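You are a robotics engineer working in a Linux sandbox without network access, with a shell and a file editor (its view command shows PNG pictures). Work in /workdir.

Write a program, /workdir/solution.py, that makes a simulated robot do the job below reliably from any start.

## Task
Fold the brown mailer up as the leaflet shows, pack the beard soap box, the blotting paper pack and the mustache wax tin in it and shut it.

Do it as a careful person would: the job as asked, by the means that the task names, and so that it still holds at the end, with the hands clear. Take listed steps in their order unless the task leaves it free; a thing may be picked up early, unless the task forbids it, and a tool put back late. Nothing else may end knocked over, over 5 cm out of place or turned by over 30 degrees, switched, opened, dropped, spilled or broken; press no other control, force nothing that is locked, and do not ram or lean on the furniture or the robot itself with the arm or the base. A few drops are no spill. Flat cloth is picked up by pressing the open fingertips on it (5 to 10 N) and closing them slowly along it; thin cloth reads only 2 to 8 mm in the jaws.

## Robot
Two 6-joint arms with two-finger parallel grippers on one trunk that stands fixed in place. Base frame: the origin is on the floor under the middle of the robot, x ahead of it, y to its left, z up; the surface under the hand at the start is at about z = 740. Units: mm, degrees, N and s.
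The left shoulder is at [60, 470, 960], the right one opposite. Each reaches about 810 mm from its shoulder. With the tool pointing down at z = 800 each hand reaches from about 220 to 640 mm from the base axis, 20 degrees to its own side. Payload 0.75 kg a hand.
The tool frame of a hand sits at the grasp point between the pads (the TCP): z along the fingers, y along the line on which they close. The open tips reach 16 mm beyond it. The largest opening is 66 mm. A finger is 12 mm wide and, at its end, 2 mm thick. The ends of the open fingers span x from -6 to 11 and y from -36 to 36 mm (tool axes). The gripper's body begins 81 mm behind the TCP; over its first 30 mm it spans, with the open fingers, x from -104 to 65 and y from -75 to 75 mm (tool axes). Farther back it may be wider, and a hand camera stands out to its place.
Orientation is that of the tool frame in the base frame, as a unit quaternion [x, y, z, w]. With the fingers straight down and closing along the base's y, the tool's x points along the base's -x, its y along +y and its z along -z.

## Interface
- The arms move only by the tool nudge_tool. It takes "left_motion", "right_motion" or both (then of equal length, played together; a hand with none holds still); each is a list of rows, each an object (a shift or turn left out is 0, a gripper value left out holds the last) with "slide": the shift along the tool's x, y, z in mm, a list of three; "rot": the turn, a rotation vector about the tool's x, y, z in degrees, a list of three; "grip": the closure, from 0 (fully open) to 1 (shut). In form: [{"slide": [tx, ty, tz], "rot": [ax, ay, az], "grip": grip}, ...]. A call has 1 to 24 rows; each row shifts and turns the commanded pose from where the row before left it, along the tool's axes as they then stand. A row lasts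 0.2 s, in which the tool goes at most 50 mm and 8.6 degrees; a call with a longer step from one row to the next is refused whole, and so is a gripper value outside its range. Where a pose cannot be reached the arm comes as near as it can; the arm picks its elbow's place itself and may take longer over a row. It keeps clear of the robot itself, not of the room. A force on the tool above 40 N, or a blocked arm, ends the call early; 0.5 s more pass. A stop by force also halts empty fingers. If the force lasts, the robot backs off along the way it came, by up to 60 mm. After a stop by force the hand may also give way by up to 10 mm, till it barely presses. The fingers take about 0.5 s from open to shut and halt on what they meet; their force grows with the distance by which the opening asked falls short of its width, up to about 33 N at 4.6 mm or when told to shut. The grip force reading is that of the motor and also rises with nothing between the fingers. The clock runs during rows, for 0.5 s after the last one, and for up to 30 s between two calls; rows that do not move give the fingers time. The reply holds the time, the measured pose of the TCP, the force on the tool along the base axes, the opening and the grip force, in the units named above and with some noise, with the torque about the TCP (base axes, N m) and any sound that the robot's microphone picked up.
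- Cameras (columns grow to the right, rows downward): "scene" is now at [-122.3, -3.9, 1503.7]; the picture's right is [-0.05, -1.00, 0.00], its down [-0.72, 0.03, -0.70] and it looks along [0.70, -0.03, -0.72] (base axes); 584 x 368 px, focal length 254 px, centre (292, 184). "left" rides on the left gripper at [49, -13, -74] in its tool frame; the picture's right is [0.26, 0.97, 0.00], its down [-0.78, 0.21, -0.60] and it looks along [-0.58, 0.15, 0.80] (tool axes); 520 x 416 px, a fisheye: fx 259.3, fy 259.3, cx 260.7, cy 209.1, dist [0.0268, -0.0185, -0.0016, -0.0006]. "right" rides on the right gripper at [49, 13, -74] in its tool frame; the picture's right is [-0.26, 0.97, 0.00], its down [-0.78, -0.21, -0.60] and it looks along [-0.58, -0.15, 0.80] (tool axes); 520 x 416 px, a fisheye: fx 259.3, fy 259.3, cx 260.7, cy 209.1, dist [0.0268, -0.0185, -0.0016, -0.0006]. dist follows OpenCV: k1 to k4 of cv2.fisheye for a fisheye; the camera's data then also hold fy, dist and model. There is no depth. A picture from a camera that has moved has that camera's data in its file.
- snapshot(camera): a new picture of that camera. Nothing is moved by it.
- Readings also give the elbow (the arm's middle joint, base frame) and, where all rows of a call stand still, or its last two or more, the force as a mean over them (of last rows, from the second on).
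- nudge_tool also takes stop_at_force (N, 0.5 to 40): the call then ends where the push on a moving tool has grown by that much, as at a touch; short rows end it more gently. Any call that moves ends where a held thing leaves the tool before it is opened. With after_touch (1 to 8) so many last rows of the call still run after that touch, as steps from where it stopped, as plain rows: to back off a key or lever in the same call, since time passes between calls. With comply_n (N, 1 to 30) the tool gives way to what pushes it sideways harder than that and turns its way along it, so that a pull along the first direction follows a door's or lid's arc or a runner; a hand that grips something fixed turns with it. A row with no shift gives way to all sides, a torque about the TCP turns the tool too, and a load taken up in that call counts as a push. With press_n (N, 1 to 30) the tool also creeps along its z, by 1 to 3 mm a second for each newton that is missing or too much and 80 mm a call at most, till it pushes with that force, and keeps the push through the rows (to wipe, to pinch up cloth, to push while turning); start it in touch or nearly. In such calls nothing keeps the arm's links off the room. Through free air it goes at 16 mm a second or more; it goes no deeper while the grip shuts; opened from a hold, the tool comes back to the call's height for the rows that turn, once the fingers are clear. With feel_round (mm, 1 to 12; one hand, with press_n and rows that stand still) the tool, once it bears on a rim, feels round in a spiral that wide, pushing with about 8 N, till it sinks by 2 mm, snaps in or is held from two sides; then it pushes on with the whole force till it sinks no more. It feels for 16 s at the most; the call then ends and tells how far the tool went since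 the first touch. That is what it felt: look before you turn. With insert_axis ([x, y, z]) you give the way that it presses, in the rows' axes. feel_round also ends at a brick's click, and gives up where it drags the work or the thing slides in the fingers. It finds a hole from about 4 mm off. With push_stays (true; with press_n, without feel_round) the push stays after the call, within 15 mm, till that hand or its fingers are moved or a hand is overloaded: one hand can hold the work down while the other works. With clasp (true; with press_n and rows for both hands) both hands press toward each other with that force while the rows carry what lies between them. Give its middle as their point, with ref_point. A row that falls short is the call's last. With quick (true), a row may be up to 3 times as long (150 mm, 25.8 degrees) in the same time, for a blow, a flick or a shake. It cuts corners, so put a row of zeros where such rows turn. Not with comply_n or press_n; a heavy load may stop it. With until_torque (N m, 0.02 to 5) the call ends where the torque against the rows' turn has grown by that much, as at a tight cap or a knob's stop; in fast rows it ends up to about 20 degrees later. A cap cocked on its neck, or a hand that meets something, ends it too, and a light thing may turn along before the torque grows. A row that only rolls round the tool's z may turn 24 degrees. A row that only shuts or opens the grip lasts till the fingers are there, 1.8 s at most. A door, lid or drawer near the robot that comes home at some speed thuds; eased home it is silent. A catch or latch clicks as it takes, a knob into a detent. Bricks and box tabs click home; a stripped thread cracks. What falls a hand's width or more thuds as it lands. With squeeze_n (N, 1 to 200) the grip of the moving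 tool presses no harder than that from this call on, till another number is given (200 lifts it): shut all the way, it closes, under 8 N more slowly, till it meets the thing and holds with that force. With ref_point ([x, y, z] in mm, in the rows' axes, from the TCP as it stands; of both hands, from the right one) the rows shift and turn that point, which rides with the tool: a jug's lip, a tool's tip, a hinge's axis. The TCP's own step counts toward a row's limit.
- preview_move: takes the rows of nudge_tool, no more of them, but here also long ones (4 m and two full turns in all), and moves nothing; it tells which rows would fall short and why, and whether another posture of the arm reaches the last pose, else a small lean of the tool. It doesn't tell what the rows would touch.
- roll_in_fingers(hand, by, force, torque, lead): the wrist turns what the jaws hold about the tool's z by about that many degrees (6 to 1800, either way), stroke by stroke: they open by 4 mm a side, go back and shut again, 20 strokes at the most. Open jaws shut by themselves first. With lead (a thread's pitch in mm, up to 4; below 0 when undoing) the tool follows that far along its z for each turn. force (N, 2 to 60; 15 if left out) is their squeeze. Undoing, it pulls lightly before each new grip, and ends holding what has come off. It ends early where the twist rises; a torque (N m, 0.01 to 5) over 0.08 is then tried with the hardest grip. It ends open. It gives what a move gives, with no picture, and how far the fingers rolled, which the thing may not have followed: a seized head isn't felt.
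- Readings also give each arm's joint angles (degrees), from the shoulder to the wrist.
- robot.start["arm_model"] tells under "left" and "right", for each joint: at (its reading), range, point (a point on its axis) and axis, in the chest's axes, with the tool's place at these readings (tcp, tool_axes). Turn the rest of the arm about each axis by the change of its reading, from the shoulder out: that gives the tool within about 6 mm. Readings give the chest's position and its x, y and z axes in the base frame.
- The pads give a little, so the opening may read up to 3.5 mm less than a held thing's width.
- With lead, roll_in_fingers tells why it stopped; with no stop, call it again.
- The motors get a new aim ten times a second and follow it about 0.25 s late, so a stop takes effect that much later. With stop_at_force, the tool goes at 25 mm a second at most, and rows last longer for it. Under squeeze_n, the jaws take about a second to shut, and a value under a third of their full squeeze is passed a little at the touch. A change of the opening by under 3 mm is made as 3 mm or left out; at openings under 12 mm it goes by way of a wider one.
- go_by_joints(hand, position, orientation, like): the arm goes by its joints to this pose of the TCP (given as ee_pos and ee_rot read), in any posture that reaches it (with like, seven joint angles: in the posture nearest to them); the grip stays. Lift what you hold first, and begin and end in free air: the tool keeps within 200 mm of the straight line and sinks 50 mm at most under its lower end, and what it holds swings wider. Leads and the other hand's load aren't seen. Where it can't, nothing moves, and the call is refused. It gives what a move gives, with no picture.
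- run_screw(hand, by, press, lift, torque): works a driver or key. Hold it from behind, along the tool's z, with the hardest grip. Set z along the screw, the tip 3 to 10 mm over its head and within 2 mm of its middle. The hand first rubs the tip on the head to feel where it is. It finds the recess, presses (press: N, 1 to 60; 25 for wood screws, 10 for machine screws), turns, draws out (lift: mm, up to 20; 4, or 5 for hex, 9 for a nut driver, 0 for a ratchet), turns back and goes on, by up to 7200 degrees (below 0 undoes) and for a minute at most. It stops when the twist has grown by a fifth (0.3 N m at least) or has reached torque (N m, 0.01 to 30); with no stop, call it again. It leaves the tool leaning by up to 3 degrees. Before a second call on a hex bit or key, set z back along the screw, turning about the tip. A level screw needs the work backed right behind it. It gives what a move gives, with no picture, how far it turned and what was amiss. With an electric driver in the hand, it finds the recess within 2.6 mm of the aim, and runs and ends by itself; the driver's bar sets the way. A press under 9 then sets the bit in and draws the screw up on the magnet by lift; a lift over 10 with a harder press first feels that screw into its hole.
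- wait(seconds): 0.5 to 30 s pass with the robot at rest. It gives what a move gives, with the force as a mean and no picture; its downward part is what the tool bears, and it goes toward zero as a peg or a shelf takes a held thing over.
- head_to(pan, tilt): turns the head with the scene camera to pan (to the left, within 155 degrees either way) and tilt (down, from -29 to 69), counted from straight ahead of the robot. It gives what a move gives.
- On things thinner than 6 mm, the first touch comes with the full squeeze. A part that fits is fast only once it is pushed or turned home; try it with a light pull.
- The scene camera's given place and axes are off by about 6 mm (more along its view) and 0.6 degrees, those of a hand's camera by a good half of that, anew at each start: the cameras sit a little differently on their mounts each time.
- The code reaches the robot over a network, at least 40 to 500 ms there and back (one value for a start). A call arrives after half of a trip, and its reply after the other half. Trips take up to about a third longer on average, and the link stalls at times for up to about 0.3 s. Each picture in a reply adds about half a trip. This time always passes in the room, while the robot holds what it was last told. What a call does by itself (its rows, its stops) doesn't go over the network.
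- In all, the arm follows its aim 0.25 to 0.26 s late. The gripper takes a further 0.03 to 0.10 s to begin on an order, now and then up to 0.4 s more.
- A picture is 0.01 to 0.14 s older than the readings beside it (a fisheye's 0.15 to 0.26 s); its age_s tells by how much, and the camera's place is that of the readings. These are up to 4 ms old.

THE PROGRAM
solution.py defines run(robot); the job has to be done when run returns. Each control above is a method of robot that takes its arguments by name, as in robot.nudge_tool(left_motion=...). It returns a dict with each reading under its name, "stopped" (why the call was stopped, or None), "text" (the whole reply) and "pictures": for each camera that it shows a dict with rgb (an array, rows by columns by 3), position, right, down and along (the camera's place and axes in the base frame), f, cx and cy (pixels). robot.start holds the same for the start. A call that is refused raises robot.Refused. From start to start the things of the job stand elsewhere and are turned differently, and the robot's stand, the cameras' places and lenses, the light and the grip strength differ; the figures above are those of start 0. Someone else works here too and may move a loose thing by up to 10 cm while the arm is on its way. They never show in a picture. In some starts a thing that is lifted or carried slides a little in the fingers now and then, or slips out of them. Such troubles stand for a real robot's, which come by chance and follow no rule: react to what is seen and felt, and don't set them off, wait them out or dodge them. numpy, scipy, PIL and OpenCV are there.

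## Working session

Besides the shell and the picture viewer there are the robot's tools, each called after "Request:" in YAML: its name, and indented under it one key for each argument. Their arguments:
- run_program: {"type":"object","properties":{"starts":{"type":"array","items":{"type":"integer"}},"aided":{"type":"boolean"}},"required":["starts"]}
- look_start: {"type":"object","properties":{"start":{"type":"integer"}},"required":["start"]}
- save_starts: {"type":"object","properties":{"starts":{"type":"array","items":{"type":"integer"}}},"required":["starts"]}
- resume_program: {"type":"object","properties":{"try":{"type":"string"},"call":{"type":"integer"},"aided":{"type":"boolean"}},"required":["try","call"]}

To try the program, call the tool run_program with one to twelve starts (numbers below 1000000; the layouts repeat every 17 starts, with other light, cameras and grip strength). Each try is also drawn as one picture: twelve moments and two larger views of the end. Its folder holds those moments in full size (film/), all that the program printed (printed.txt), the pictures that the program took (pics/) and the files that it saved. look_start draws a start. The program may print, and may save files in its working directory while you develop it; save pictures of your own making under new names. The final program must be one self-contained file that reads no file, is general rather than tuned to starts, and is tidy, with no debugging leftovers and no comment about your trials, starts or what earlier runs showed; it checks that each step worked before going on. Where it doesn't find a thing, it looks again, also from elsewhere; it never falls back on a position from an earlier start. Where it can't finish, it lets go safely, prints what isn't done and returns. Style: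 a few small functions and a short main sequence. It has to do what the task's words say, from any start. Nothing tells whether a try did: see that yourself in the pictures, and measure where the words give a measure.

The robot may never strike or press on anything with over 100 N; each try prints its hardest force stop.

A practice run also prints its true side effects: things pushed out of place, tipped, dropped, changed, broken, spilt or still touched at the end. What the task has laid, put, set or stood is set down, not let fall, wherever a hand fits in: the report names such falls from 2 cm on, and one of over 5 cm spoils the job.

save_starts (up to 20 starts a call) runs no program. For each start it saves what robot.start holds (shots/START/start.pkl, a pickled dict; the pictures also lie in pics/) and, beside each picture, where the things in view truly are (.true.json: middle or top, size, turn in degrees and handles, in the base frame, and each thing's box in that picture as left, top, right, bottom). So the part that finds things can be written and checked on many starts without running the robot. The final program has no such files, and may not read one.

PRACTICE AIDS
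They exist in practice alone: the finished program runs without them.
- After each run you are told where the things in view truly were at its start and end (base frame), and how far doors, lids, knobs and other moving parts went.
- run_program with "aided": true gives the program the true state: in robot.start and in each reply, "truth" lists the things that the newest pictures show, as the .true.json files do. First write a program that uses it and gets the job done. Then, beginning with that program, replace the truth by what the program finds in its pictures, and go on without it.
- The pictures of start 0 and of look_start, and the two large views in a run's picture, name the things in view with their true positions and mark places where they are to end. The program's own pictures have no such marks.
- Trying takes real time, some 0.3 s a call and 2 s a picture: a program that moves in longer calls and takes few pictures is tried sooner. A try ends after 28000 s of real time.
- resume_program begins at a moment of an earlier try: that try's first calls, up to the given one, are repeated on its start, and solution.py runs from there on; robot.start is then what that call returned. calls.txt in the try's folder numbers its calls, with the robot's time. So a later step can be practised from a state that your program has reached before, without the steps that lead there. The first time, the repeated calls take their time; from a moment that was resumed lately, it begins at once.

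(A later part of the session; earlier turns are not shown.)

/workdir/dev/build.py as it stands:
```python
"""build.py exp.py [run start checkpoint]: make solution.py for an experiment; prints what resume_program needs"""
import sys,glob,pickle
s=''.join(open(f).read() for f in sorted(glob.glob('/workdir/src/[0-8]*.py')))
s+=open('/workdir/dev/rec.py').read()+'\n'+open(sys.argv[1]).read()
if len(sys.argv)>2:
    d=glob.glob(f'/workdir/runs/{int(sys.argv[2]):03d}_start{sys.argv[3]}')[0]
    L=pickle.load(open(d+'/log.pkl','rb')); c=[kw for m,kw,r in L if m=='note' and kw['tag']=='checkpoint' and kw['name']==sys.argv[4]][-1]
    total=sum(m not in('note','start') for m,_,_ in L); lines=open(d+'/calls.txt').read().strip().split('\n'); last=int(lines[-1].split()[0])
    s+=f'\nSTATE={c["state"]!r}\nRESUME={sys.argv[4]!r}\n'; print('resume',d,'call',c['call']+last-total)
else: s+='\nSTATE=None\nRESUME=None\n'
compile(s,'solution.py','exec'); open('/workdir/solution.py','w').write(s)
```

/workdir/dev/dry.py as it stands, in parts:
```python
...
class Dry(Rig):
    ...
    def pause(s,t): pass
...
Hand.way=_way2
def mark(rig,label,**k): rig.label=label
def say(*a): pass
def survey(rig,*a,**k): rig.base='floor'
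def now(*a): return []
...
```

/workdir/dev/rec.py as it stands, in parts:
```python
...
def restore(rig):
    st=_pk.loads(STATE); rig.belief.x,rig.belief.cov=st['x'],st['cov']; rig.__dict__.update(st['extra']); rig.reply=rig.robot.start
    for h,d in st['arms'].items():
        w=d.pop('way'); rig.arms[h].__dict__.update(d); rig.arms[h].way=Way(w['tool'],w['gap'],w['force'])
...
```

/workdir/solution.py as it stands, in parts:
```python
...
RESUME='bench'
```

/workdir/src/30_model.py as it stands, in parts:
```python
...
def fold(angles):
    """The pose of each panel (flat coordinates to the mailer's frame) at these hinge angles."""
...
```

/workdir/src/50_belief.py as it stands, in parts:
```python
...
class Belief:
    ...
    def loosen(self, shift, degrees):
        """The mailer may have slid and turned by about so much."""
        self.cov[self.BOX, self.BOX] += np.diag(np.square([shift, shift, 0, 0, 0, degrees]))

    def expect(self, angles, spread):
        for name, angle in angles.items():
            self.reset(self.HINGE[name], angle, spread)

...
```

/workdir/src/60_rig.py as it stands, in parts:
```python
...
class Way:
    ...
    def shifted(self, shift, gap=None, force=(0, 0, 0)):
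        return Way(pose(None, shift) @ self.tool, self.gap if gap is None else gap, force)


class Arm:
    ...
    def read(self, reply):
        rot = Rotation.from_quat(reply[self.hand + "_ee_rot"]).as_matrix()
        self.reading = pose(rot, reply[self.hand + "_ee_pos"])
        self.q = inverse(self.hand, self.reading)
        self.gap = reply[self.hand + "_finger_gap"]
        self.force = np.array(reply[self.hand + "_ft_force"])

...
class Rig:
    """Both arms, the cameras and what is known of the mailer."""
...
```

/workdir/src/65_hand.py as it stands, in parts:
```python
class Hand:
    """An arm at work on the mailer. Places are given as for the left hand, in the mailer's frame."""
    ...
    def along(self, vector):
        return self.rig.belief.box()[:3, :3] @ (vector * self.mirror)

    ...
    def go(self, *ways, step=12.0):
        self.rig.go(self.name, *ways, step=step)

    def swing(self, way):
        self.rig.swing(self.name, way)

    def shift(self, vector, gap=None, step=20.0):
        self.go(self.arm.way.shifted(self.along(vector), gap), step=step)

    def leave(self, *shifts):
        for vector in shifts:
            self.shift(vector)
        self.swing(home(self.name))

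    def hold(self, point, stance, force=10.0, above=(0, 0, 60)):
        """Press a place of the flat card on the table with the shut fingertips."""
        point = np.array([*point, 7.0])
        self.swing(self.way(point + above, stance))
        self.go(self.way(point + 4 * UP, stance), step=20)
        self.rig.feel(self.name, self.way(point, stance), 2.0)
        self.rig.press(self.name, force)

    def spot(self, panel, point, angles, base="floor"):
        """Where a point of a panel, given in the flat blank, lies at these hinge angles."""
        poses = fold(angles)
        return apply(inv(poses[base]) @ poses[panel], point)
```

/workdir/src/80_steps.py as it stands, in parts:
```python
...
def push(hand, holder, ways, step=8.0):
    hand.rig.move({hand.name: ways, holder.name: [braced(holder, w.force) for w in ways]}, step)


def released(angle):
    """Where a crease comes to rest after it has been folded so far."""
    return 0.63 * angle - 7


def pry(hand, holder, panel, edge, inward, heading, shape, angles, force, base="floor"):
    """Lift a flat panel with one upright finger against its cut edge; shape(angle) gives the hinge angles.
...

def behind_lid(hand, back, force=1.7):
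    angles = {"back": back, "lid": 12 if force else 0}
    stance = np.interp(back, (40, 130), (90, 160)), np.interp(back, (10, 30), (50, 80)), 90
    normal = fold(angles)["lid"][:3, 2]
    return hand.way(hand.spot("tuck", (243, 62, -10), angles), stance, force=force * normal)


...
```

```bash
cd /workdir; python3 - <<'EOF'
s=open('src/80_steps.py').read()
i=s.index('def behind_lid')
s=s[:i]+'''def crease(hand, holder, way, start, end, approach, *retreat):
    """Fold a crease well past square along way(angle, force), hold it there and let it spring back."""
    rig = hand.rig
    hand.swing(way(start, 0).shifted(hand.along(approach)))
    hand.go(way(start, 0))
    for a in np.linspace(start, end, 10)[1:]:
        push(hand, holder, [way(a, 1)], step=10)
        say(round(a), now(rig, *WATCH), hand.arm.force, holder.arm.force)
    rig.pause(8)
    mark(rig, 'over')
    push(hand, holder, [way(a, 0) for a in np.linspace(end, released(end) - 10, 6)[1:]], step=12)
    hand.leave(*retreat)


def break_back(rig, left, right):
    right.hold((88, 0), (180, 35, 90), 16)
    pry(left, right, "front", (-119.4, 25), (1, 0), -90, lambda a: {"back": a, "front": min(7, 0.4 * a)}, (23, 52), 8, "back")
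    left.leave()
    right.leave((0, 20, 90))
    mark(rig, 'broken')


def fold_front(rig, left, right):
    def way(angle, pushing):
        point = left.spot("front", (-104, 30, -4), {"front": angle})
        return left.way(point, (150, 40, 130), force=pushing * 4.5 * fold({"front": angle})["front"][:3, 2])

    right.hold((38, -10), (180, 30, 90), 22, (0, 0, 110))
    survey(rig)
    pry(left, right, "front", (-119.4, 25), (1, 0), -90, lambda a: {"front": a}, (26, 45), 13)
    left.shift((-10, 40, 30))
    WATCH[:] = "front", "back"
    crease(left, right, way, 15, 142, (-30, 30, 50), (-10, 50, 70))
    right.leave((0, 20, 110))
    rig.belief.expect({"front": released(139)}, 4)
    rig.belief.loosen(4, 2)
    survey(rig)
    mark(rig, 'front')


def fold_back(rig, left, right):
    def way(angle, pushing):
        angles = {"back": angle, "lid": 7 * pushing}
        stance = np.interp(angle, (40, 130), (90, 160)), np.interp(angle, (10, 30), (50, 80)), 90
        force = pushing * 1.2 * fold(angles)["lid"][:3, 2]
        return left.way(left.spot("tuck", (243, 62, -10), angles), stance, force=force)

    right.hold((-10, 147), (180, 38, 90), 18)
    WATCH[:] = "back", "lid", "right outer", "front"
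    crease(left, right, way, rig.belief.angles()["back"] - 6, 140, (0, 100, 10), (0, 100, 0))
    right.leave((0, 30, 40))
    rig.belief.expect({"back": released(139), "lid": 2}, 4)
    rig.belief.loosen(5, 3)
    survey(rig)
    mark(rig, 'back')


WATCH = []
'''
open('src/80_steps.py','w').write(s)
EOF
cat > dev/e12.py <<'EOF'
START=(372,0,0); ANGLES={'back':25}
def steps(rig,left,right):
    fold_front(rig,left,right); fold_back(rig,left,right)
def main(robot):
    rig=Rig(robot); restore(rig); left,right=Hand(rig,'left'),Hand(rig,'right')
    if RESUME=='pry front': left.shift((-15,0,70)); rig.belief.expect({'back':25},5); left.leave(); right.leave((0,20,90)); mark(rig,'broken')
    steps(rig,left,right)
EOF
sed -i "s/def mark(rig,label,\*\*k): rig.label=label/def mark(rig,label,*a,**k): rig.label=f'{label}#{len(rig.states)}'/" dev/dry.py
dev/dd dev/e12.py;  python3 dev/build.py dev/e12.py 30 15 "pry front"
```

```text
 [0-183] l: reach 496 roll -7..-0 bend 51..80 twist 28..160 r: reach 520 roll 1..35 bend 37..80 twist 22..32
     r:eye/other+25 -11@171, l:f-/other+25 -7@171, l:rail/other+25 3@136, l:tip+/front 0@167, l:f+/front 4@170, r:rail/other+25 3@175, r:stalk/other+25 5@175
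pry front#184 [184-260] l: reach 485 roll -126..-6 bend 6..60 twist 134..163 r: reach 513 roll 35..35 bend 37..37 twist 22..22
     l:f-/other+25 -2@184, r:eye/other+25 -5@184, l:eye/platform 0@231, l:stalk/platform 0@236, l:tip+/front 0@240, l:tip-/front 0@240, l:f+/front 0@241, l:rail/platform 1@241, l:f-/front 0@241
over#261 [261-394] l: reach 414 roll -113..0 bend 6..81 twist 26..142 r: reach 513 roll 0..35 bend 37..81 twist 22..29
     l:tip+/front 0@263, l:tip-/front 0@266, l:f+/front 0@266, l:f-/front 0@269
front#395 [395-571] l: reach 593 roll 1..127 bend 63..80 twist -118..23 r: reach 412 roll 1..79 bend 32..80 twist -39..25
     l:f-/lid 3@531
over#572 [572-706] l: reach 481 roll 0..126 bend 63..81 twist -108..26 r: reach 414 roll 0..79 bend 32..81 twist -39..26
resume /workdir/runs/030_start15 call 167
```

```bash
cd /workdir; ls; ls dev src; wc -l src/* dev/*.py; cat src/80_steps.py
```

```text
dev
pics
runs
shots
solution.py
src
start0
dev:
build.py
cal1.pkl
cal1.py
cal2.py
cal3.py
cal4.pkl
cal4.py
cal5.py
d.py
dd
dry.py
e1.py
e10.py
e11.py
e12.py
e2.py
e3.py
e4.py
e5.py
e6.py
e7.py
e8.py
e9.py
e_cal.py
fing.py
geo.py
kin.py
lib.py
lib0.py
mosaic.png
mosaic.py
moves.py
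poses004.pkl
rec.py
series.py
show.py
true_poses.npy
view.py

src:
00_head.py
10_kin.py
30_model.py
40_vision.py
50_belief.py
60_rig.py
65_hand.py
70_setup.py
80_steps.py
   70 src/00_head.py
   53 src/10_kin.py
  106 src/30_model.py
  150 src/40_vision.py
  144 src/50_belief.py
  188 src/60_rig.py
   44 src/65_hand.py
   26 src/70_setup.py
  131 src/80_steps.py
   11 dev/build.py
   14 dev/cal1.py
   38 dev/cal2.py
   14 dev/cal3.py
   23 dev/cal4.py
   19 dev/cal5.py
    5 dev/d.py
  145 dev/dry.py
   14 dev/e1.py
    8 dev/e10.py
   24 dev/e11.py
    7 dev/e12.py
   22 dev/e2.py
   21 dev/e3.py
   14 dev/e4.py
    9 dev/e5.py
   19 dev/e6.py
   11 dev/e7.py
    6 dev/e8.py
   13 dev/e9.py
   40 dev/e_cal.py
   50 dev/fing.py
   31 dev/geo.py
   31 dev/kin.py
   35 dev/lib.py
   53 dev/lib0.py
   69 dev/mosaic.py
   12 dev/moves.py
   76 dev/rec.py
   15 dev/series.py
    6 dev/show.py
   20 dev/view.py
 1787 total
# ---------------------------------------------------------------- folding

NEAR, BENCH = (290, 0), (378, 0)


def drag(rig, hands, centre):
    """Slide the mailer to a place and square it, a fingertip on each flat side wall."""
    for hand in hands:
        hand.hold((-10, 125), (180, 30, 90), 9)
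    start, paths = rig.belief.box(), {hand.name: [] for hand in hands}
    for x in np.linspace(rig.belief.x[Belief.BOX], [*centre, 0, 0, 0, 0], 6)[1:]:
        rig.belief.x[Belief.BOX] = x
        for hand in hands:
            tip = apply(hand.arm.way.tool, TIP)
            shift = apply(rig.belief.box() @ inv(start), tip) - tip
            paths[hand.name].append(hand.arm.way.shifted(shift, force=hand.arm.way.force + 4 * unit(shift) - 2 * UP))
    rig.move(paths, step=6)
    mark(rig, f'drag{centre[0]}')
    rig.belief.loosen(6, 2)
    rig.move({hand.name: [hand.arm.way.shifted(0 * UP), hand.arm.way.shifted(60 * UP)] for hand in hands})


def braced(holder, force):
    """The holding hand's waypoint, set against a push on the mailer."""
    return holder.arm.way.shifted(0 * UP, force=holder.arm.way.force[2] * UP - 0.55 * force * (1, 1, 0))


def push(hand, holder, ways, step=8.0):
    hand.rig.move({hand.name: ways, holder.name: [braced(holder, w.force) for w in ways]}, step)


def released(angle):
    """Where a crease comes to rest after it has been folded so far."""
    return 0.63 * angle - 7


def pry(hand, holder, panel, edge, inward, heading, shape, angles, force, base="floor"):
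    """Lift a flat panel with one upright finger against its cut edge; shape(angle) gives the hinge angles.

    The first stroke holds by friction alone and leaves the edge a little up; the second gets under it."""
    rig, edge, inward = hand.rig, np.array([*edge, 0.0]), unit([*inward, 0])
    outward = np.degrees(np.arctan2(-inward[1], -inward[0]))

    def way(point, force=0.0):
        return hand.way(point, (heading, 6, outward), OPENING, finger, force * inward)

    def stage(angle, depth, force):
        point = hand.spot(panel, edge, shape(angle), base)
        return way(point + (level - min(depth, point[2] / 2)) * UP - (force == 0) * 6 * inward, force)

    finger, outside = np.sign(wrap(heading - outward)), edge - 5 * inward
    hand.swing(way(outside + 60 * UP))
    hand.go(way(outside + 25 * UP))
    rig.belief.loosen(3, 1)
    rig.look(hand.name)
    for top, depth in zip(angles, (0, 10)):
        hand.go(way(outside + 9 * UP))
        rig.feel(hand.name, way(outside + 4 * UP), 2.0)
        level = hand.tip(finger)[2] + 0.4
        hand.go(stage(0, 0, 0.1), stage(0, 0, 2), step=2)
        push(hand, holder, [stage(0, 0, force)])
        say(now(rig, *shape(0)), hand.tip(finger), hand.arm.force, holder.arm.force)
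        push(hand, holder, [stage(a, depth, force if a < 30 else min(force, 7)) for a in np.linspace(0, top, 9)[1:]], step=5)
        say(top, now(rig, *shape(0)), hand.tip(finger), hand.arm.force, holder.arm.force)
        rig.pause(3)
        say(now(rig, *shape(0)))
        push(hand, holder, [stage(top, depth, 0), stage(0.6 * top, depth, 0), stage(0.3 * top, depth, 0)], step=10)
    mark(rig, 'pry ' + panel)
    hand.shift(-15 * inward + 70 * UP)
    rig.belief.expect({name: max(0, released(angle)) for name, angle in shape(top).items()}, 5)
    rig.belief.loosen(4, 1.5)


def crease(hand, holder, way, start, end, approach, *retreat):
    """Fold a crease well past square along way(angle, force), hold it there and let it spring back."""
    rig = hand.rig
    hand.swing(way(start, 0).shifted(hand.along(approach)))
    hand.go(way(start, 0))
    for a in np.linspace(start, end, 10)[1:]:
        push(hand, holder, [way(a, 1)], step=10)
        say(round(a), now(rig, *WATCH), hand.arm.force, holder.arm.force)
    rig.pause(8)
    mark(rig, 'over')
    push(hand, holder, [way(a, 0) for a in np.linspace(end, released(end) - 10, 6)[1:]], step=12)
    hand.leave(*retreat)


def break_back(rig, left, right):
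    right.hold((88, 0), (180, 35, 90), 16)
    pry(left, right, "front", (-119.4, 25), (1, 0), -90, lambda a: {"back": a, "front": min(7, 0.4 * a)}, (23, 52), 8, "back")
    left.leave()
    right.leave((0, 20, 90))
    mark(rig, 'broken')


def fold_front(rig, left, right):
    def way(angle, pushing):
        point = left.spot("front", (-104, 30, -4), {"front": angle})
        return left.way(point, (150, 40, 130), force=pushing * 4.5 * fold({"front": angle})["front"][:3, 2])

    right.hold((38, -10), (180, 30, 90), 22, (0, 0, 110))
    survey(rig)
    pry(left, right, "front", (-119.4, 25), (1, 0), -90, lambda a: {"front": a}, (26, 45), 13)
    left.shift((-10, 40, 30))
    WATCH[:] = "front", "back"
    crease(left, right, way, 15, 142, (-30, 30, 50), (-10, 50, 70))
    right.leave((0, 20, 110))
    rig.belief.expect({"front": released(139)}, 4)
    rig.belief.loosen(4, 2)
    survey(rig)
    mark(rig, 'front')


def fold_back(rig, left, right):
    def way(angle, pushing):
        angles = {"back": angle, "lid": 7 * pushing}
        stance = np.interp(angle, (40, 130), (90, 160)), np.interp(angle, (10, 30), (50, 80)), 90
        force = pushing * 1.2 * fold(angles)["lid"][:3, 2]
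        return left.way(left.spot("tuck", (243, 62, -10), angles), stance, force=force)

    right.hold((-10, 147), (180, 38, 90), 18)
    WATCH[:] = "back", "lid", "right outer", "front"
    crease(left, right, way, rig.belief.angles()["back"] - 6, 140, (0, 100, 10), (0, 100, 0))
    right.leave((0, 30, 40))
    rig.belief.expect({"back": released(139), "lid": 2}, 4)
    rig.belief.loosen(5, 3)
    survey(rig)
    mark(rig, 'back')


WATCH = []
```

```bash
cd /workdir; cat src/00_head.py src/30_model.py src/60_rig.py src/65_hand.py
```

```text
"""Fold a roll-end mailer with two hands, pack three things in it and shut it."""
import cv2
import numpy as np
from scipy.ndimage import map_coordinates
from scipy.spatial.transform import Rotation

TABLE = 740.0
SIDE = {"left": 1, "right": -1}
OTHER = {"left": "right", "right": "left"}
UP = np.array([0.0, 0.0, 1.0])


class Unfinished(Exception):
    """A step could not be done."""


# ---------------------------------------------------------------- geometry

def turn(axis, degrees):
    x, y, z = np.asarray(axis, float) / np.linalg.norm(axis)
    k = np.array([[0, -z, y], [z, 0, -x], [-y, x, 0]])
    a = np.radians(degrees)
    return np.eye(3) + np.sin(a) * k + (1 - np.cos(a)) * k @ k


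def rx(a):
    return turn((1, 0, 0), a)


def ry(a):
    return turn((0, 1, 0), a)


def rz(a):
    return turn((0, 0, 1), a)


def pose(rot=None, pos=(0, 0, 0)):
    t = np.eye(4)
    t[:3, :3] = np.eye(3) if rot is None else rot
    t[:3, 3] = pos
    return t


def inv(t):
    return pose(t[:3, :3].T, -t[:3, :3].T @ t[:3, 3])


def apply(t, points):
    return np.asarray(points, float) @ t[:3, :3].T + t[:3, 3]


def rotvec(rot):
    return Rotation.from_matrix(rot).as_rotvec(degrees=True)


def small_pose(x):
    """The pose of a shift x[:3] and a rotation vector x[3:]."""
    return pose(Rotation.from_rotvec(x[3:], degrees=True).as_matrix(), x[:3])


def unit(v):
    v = np.asarray(v, float)
    return v / (np.linalg.norm(v, axis=-1, keepdims=True) + 1e-12)


def wrap(degrees):
    return (degrees + 180) % 360 - 180


# ---------------------------------------------------------------- the mailer's shape
# The mailer's frame lies in the middle of its floor: u (x) toward the lid, v (y) to the left.

CARD = 2.8
FLOOR_U, FLOOR_V, WALL = 56.5, 93.3, 62.9
EAR_V, WING_V, LID = 89.9, 81.9, 109.6


def both_sides(half):
    return half + [(u, -v) for u, v in reversed(half)]


def flat_panels():
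    """name: (parent, a point of the hinge, its axis, the outline in the flat blank)."""
    panels = {
        "floor": (None, (0, 0), (0, 1), [(-56.5, 93.3), (56.5, 93.3), (56.5, -93.3), (-56.5, -93.3)]),
        "front": ("floor", (-FLOOR_U, 0), (0, 1),
                  both_sides([(-109.4, 0.1), (-112.3, 7.1), (-119.4, 10), (-119.4, 89.9), (-56.5, 89.9)])),
        "back": ("floor", (FLOOR_U, 0), (0, -1), both_sides([(119.4, 89.9), (56.5, 89.9)])),
        "lid": ("back", (119.4, 0), (0, -1), both_sides([(229, 81.9), (119.4, 81.9)])),
        "tuck": ("lid", (229, 0), (0, -1),
                 both_sides([(286.5, 59), (284.5, 68), (278, 75), (268, 77.3), (229, 77.3)])),
    }
    ear = [(60, 89.9), (60.3, 138.5), (63.5, 142), (102, 142), (116, 117.5), (117.3, 89.9)]
    wing = [(121.5, 81.9), (125.3, 96), (135, 110), (150, 124), (168.5, 135.8), (204.5, 135.8), (224, 81.9)]
    for hand, s in SIDE.items():
        for name, parent, v, outline in (
                ("outer", "floor", FLOOR_V, [(-58.3, 93.3), (-58.3, 156.2), (58.3, 156.2), (58.3, 93.3)]),
                ("top", hand + " outer", 156.2, [(-54.3, 156.2), (-54.3, 163.1), (54.3, 163.1), (54.3, 156.2)]),
                ("inner", hand + " top", 163.1, [(-54.2, 163.1), (-51.2, 225.3), (51.2, 225.3), (54.2, 163.1)]),
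                ("front ear", "front", EAR_V, [(-a, b) for a, b in ear]),
                ("back ear", "back", EAR_V, ear),
                ("wing", "lid", WING_V, wing)):
            panels[f"{hand} {name}"] = (parent, (0, s * v), (s, 0), [(a, s * b) for a, b in outline])
    return panels


PANELS = flat_panels()
NAMES = list(PANELS)
HINGES = NAMES[1:]
SLOTS = [[(a * u, s * v) for u, v in ((18, 84.2), (42.3, 84.2), (42.3, 89), (18, 89))]
         for a in (1, -1) for s in (1, -1)]


def fold(angles):
    """The pose of each panel (flat coordinates to the mailer's frame) at these hinge angles."""
    poses = {"floor": np.eye(4)}
    for name in HINGES:
        parent, point, axis, _ = PANELS[name]
        rot, point = turn((*axis, 0), angles.get(name, 0)), np.array([*point, 0.0])
        poses[name] = poses[parent] @ pose(rot, point - rot @ point)
    return poses


def panel_map():
    """The flat blank as a picture of panel numbers, a pixel to half a millimetre."""
    image = np.full((1000, 1200), 255, np.uint8)
    for k, outline in [(k, PANELS[n][3]) for k, n in enumerate(NAMES)] + [(255, s) for s in SLOTS]:
        cv2.fillPoly(image, [np.round((np.array(outline) + (300, 250)) * 16).astype(np.int32)], k, shift=3)
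    return image


PANEL_MAP = panel_map()


def panel_at(points):
    cols, rows = np.round((points[..., :2] + (300, 250)) * 2).astype(int).T
    return PANEL_MAP[np.clip(rows, 0, 999), np.clip(cols, 0, 1199)].T


def cast(poses, origin, rays):
    """The number of the first panel on each ray (255: none)."""
    first, nearest = np.full(len(rays), 255), np.full(len(rays), np.inf)
    for k, name in enumerate(NAMES):
        back = inv(poses[name])
        o, d = apply(back, origin), rays @ back[:3, :3].T
        t = np.clip((np.sign(o[2]) * CARD / 2 - o[2]) / (d[:, 2] + 1e-12), -1, 2000)
        hit = (t > 0) & (t < nearest) & (panel_at(o + d * t[:, None]) == k)
        first[hit], nearest[hit] = k, t[hit]
    return first


def edge_samples(step=4.0):
    """Points on the cut edges and creases: panel, place, outward direction, and which are creases."""
    rows = []
    for k, outline in [(k, PANELS[n][3]) for k, n in enumerate(NAMES)] + [(0, s) for s in SLOTS]:
        outline = np.array(outline, float)
        for a, b in zip(outline, np.roll(outline, -1, 0)):
            length = np.linalg.norm(b - a)
            normal = unit([b[1] - a[1], a[0] - b[0]])
            if panel_at((a + b) / 2 + normal * 1.2) == k:
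                normal = -normal
            count = int((length - 2) / step)
            for t in (np.arange(count) + 1) / (count + 1):
                point = a + (b - a) * t
                beyond = panel_at(point + normal)
                if beyond == 255 or beyond < k:
                    rows.append((k, *point, *normal, beyond != 255))
    rows = np.array(rows)
    flat = np.zeros((len(rows), 1))
    return rows[:, 0].astype(int), np.hstack([rows[:, 1:3], flat]), np.hstack([rows[:, 3:5], flat]), rows[:, 5] > 0


EDGE_PANEL, EDGE_POINT, EDGE_OUT, EDGE_CREASE = edge_samples()


# ---------------------------------------------------------------- moving the arms

TIP = np.array([3.0, 0.0, 16.2])
OPENING = 66.0
STIFFNESS = np.radians([70.0, 265.0, 220.0, 28.0, 70.0, 10.0])
FRICTION = np.array([0.13, 0.85, 0.48, 0.14, 0.2, 0.22])
SAG = np.array([[0, 0, 0, 0], [-0.28, 2.33, 0.34, -0.17], [0, -0.34, 1.39, 0.25],
                [0, 0, 1.52, 1.38], [0, 0, -1.45, 0.82], [0, 0, 0, 1.04]])


def sag(hand, q):
    """How far its own weight pulls each joint from its aim."""
    points, axes, tool = chain(hand, q)
    masses = [points[2], points[3], tool[:3, 3], apply(tool, (-100, 0, 0))]
    return sum(SAG[:, k] * (np.cross(axes, m - points) @ -UP) / 1000 for k, m in enumerate(masses))


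class Way:
    """A waypoint: the tool's true pose, the opening, and the force with which the fingertips push."""

    def __init__(self, tool, gap=0.0, force=(0, 0, 0)):
        self.tool, self.gap, self.force = tool, gap, np.array(force, float)

    def toward(self, other, t):
        rot = self.tool[:3, :3] @ Rotation.from_rotvec(t * rotvec(self.tool[:3, :3].T @ other.tool[:3, :3]), degrees=True).as_matrix()
        tip = (1 - t) * apply(self.tool, TIP) + t * apply(other.tool, TIP)
        return Way(pose(rot, tip - rot @ TIP), other.gap, (1 - t) * self.force + t * other.force)

    def shifted(self, shift, gap=None, force=(0, 0, 0)):
        return Way(pose(None, shift) @ self.tool, self.gap if gap is None else gap, force)


class Arm:
    """What one arm was last told, and how to make its soft joints go where they should."""

    def __init__(self, hand, belief, reply):
        self.hand, self.belief = hand, belief
        self.read(reply)
        self.restart(self.reading, OPENING)

    def restart(self, command, gap):
        self.command, self.way = command, Way(self.tool(), gap)
        self.aim, self.heading, self.trim = self.q.copy(), np.zeros(6), np.zeros(6)

    def read(self, reply):
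        rot = Rotation.from_quat(reply[self.hand + "_ee_rot"]).as_matrix()
        self.reading = pose(rot, reply[self.hand + "_ee_pos"])
        self.q = inverse(self.hand, self.reading)
        self.gap = reply[self.hand + "_finger_gap"]
        self.force = np.array(reply[self.hand + "_ft_force"])

    def tool(self):
        return self.belief.tool(self.hand, self.q)

    def tip(self, finger=0):
        return apply(self.tool(), TIP + (0, finger * self.gap / 2, 0))

    def rows(self, way):
        """The rows to a waypoint, with the joints' sag, friction and give allowed for."""
        q = self.belief.joints(self.hand, way.tool)
        moved = np.abs(q - self.aim) > 0.04
        self.heading = np.where(moved, np.sign(q - self.aim), self.heading)
        self.aim, self.way = np.where(moved, q, self.aim), way
        push = torques(self.hand, q, TIP, way.force) / STIFFNESS
        command = forward(self.hand, q - sag(self.hand, q) + FRICTION * self.heading + self.trim + push)
        step, self.command = inv(self.command) @ command, command
        return step, float(np.clip(1 - way.gap / OPENING, 0, 1))


def split(step, grip, count):
    """One step as so many rows."""
    spin, rows = rotvec(step[:3, :3]) / count, []
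    for k in range(count):
        slide = Rotation.from_rotvec(-k * spin, degrees=True).apply(step[:3, 3] / count)
        rows.append({"slide": slide.tolist(), "rot": spin.tolist(), "grip": grip})
    return rows


class Rig:
    """Both arms, the cameras and what is known of the mailer."""

    def __init__(self, robot):
        self.robot, self.belief = robot, Belief()
        self.arms = {hand: Arm(hand, self.belief, robot.start) for hand in SIDE}
        self.sounds = ""

    def take(self, reply):
        self.reply = reply
        for arm in self.arms.values():
            arm.read(reply)

    def move(self, paths, step=20.0):
        """Take each hand named through its waypoints, at most `step` mm in a row."""
        rows = {hand: [] for hand in paths}
        for ways in zip(*paths.values()):
            starts = [self.arms[hand].way for hand in paths]
            count = max(self.row_count(a, b, step) for a, b in zip(starts, ways))
            for t in np.arange(1, count + 1) / count:
                steps = [self.arms[hand].rows(a.toward(b, t)) for hand, a, b in zip(paths, starts, ways)]
                parts = 1 + int(max(max(np.linalg.norm(s[:3, 3]) / 48, np.linalg.norm(rotvec(s[:3, :3])) / 8.3) for s, _ in steps))
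                for hand, (s, grip) in zip(paths, steps):
                    rows[hand] += split(s, grip, parts)
        total = len(next(iter(rows.values())))
        size = int(np.ceil(total / np.ceil(total / 24)))
        for k in range(0, total, size):
            self.take(self.robot.nudge_tool(**{hand + "_motion": r[k:k + size] for hand, r in rows.items()}))
            if self.reply["stopped"]:
                for hand in paths:
                    self.arms[hand].restart(self.arms[hand].reading, self.arms[hand].way.gap)
                raise Unfinished(f"a move was stopped: {self.reply['stopped']}")

    @staticmethod
    def row_count(a, b, step):
        shift = np.linalg.norm(apply(a.tool, TIP) - apply(b.tool, TIP))
        spin = np.linalg.norm(rotvec(a.tool[:3, :3].T @ b.tool[:3, :3]))
        return 1 + int(max(shift / step, spin / min(7, 0.6 * step), np.linalg.norm(a.force - b.force) / 3))

    def go(self, hand, *ways, step=20.0):
        self.move({hand: list(ways)}, step)

    def settle(self, hand, tolerance=0.7):
        """Work off what is left between a free hand and its waypoint."""
        arm = self.arms[hand]
        for _ in range(3):
            if np.linalg.norm(arm.tip() - apply(arm.way.tool, TIP)) < tolerance:
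                break
            miss = self.belief.joints(hand, arm.way.tool) - arm.q
            arm.trim += np.where(miss * arm.heading > 0, 0.7, 0.4) * miss
            arm.aim = arm.q.copy()
            self.go(hand, arm.way, arm.way)

    def jump(self, hand, tool):
        """A long move in free air, by the joints."""
        arm = self.arms[hand]
        q = self.belief.joints(hand, tool)
        arm.command = forward(hand, q - sag(hand, q))
        self.take(self.robot.go_by_joints(hand=hand, position=arm.command[:3, 3].tolist(),
                                          orientation=Rotation.from_matrix(arm.command[:3, :3]).as_quat().tolist(),
                                          like=np.insert(q, 2, 0).tolist()))
        arm.restart(arm.command, arm.way.gap)

    def swing(self, hand, way):
        """A move in free air, straight in the joints."""
        start, end = (self.belief.joints(hand, w.tool) for w in (self.arms[hand].way, way))
        self.arms[hand].trim[:] = 0
        count = 1 + int(max(np.abs(end - start) * (2, 2, 2, 1, 1, 1)) / 7)
        self.go(hand, *[Way(self.belief.tool(hand, q), way.gap) for q in np.linspace(start, end, count + 1)[1:]], step=45)

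    def feel(self, hand, way, force, direction=-UP, reach=12.0, step=0.7):
        """Creep on from a waypoint until something pushes back with that force."""
        arm = self.arms[hand]
        self.go(hand, way.shifted(-2 * direction), way, step=3)
        idle = min(-arm.force @ direction, 4.0)
        for depth in np.arange(step, reach, step):
            self.go(hand, way.shifted(depth * direction))
            if -arm.force @ direction - idle > force:
                return
        raise Unfinished("a fingertip met nothing where it should have")

    def press(self, hand, force):
        """Bear down with a hand that touches, until it reads about that force."""
        arm = self.arms[hand]
        for _ in range(5):
            if arm.force[2] > force - 1.5:
                break
            self.go(hand, arm.way.shifted(0 * UP, force=arm.way.force - 0.5 * (force - arm.force[2]) * UP))

    def pause(self, seconds):
        self.take(self.robot.wait(seconds=seconds))

    def picture(self, camera):
        return Picture(self.robot.snapshot(camera=camera)["pictures"][camera])

    def look(self, camera, reaches=(12, 7, 4, 3)):
        self.seen = self.picture(camera)
        return self.belief.update(camera, self.seen, reaches)


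def attitude(heading, lean=0.0, toward=0.0):
    """The tool pointing down with the camera's side toward `heading`, its wrist then leant toward an azimuth."""
    return turn(rz(toward) @ (0, 1, 0), lean) @ rz(heading + 180) @ ry(180)


def at(rot, point, gap=0.0, finger=0, force=(0, 0, 0)):
    """The waypoint with the middle between the fingertips (or one of them: +1, -1) at a point."""
    return Way(pose(rot, np.asarray(point, float) - rot @ (TIP + (0, finger * gap / 2, 0))), gap, force)


class Hand:
    """An arm at work on the mailer. Places are given as for the left hand, in the mailer's frame."""

    def __init__(self, rig, name):
        self.rig, self.name, self.arm, self.side = rig, name, rig.arms[name], SIDE[name]
        self.mirror = np.array([1, self.side, 1])

    def way(self, point, stance, gap=0.0, finger=0, force=(0, 0, 0)):
        box, (heading, lean, toward) = self.rig.belief.box(), stance
        rot = box[:3, :3] @ attitude(heading * self.side, lean, toward * self.side)
        return at(rot, apply(box, point * self.mirror), gap, finger * self.side, self.along(force))

    def along(self, vector):
        return self.rig.belief.box()[:3, :3] @ (vector * self.mirror)

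    def tip(self, finger=0):
        return apply(inv(self.rig.belief.box()), self.arm.tip(finger * self.side)) * self.mirror

    def go(self, *ways, step=12.0):
        self.rig.go(self.name, *ways, step=step)

    def swing(self, way):
        self.rig.swing(self.name, way)

    def shift(self, vector, gap=None, step=20.0):
        self.go(self.arm.way.shifted(self.along(vector), gap), step=step)

    def leave(self, *shifts):
        for vector in shifts:
            self.shift(vector)
        self.swing(home(self.name))

    def hold(self, point, stance, force=10.0, above=(0, 0, 60)):
        """Press a place of the flat card on the table with the shut fingertips."""
        point = np.array([*point, 7.0])
        self.swing(self.way(point + above, stance))
        self.go(self.way(point + 4 * UP, stance), step=20)
        self.rig.feel(self.name, self.way(point, stance), 2.0)
        self.rig.press(self.name, force)

    def spot(self, panel, point, angles, base="floor"):
        """Where a point of a panel, given in the flat blank, lies at these hinge angles."""
        poses = fold(angles)
        return apply(inv(poses[base]) @ poses[panel], point)
```

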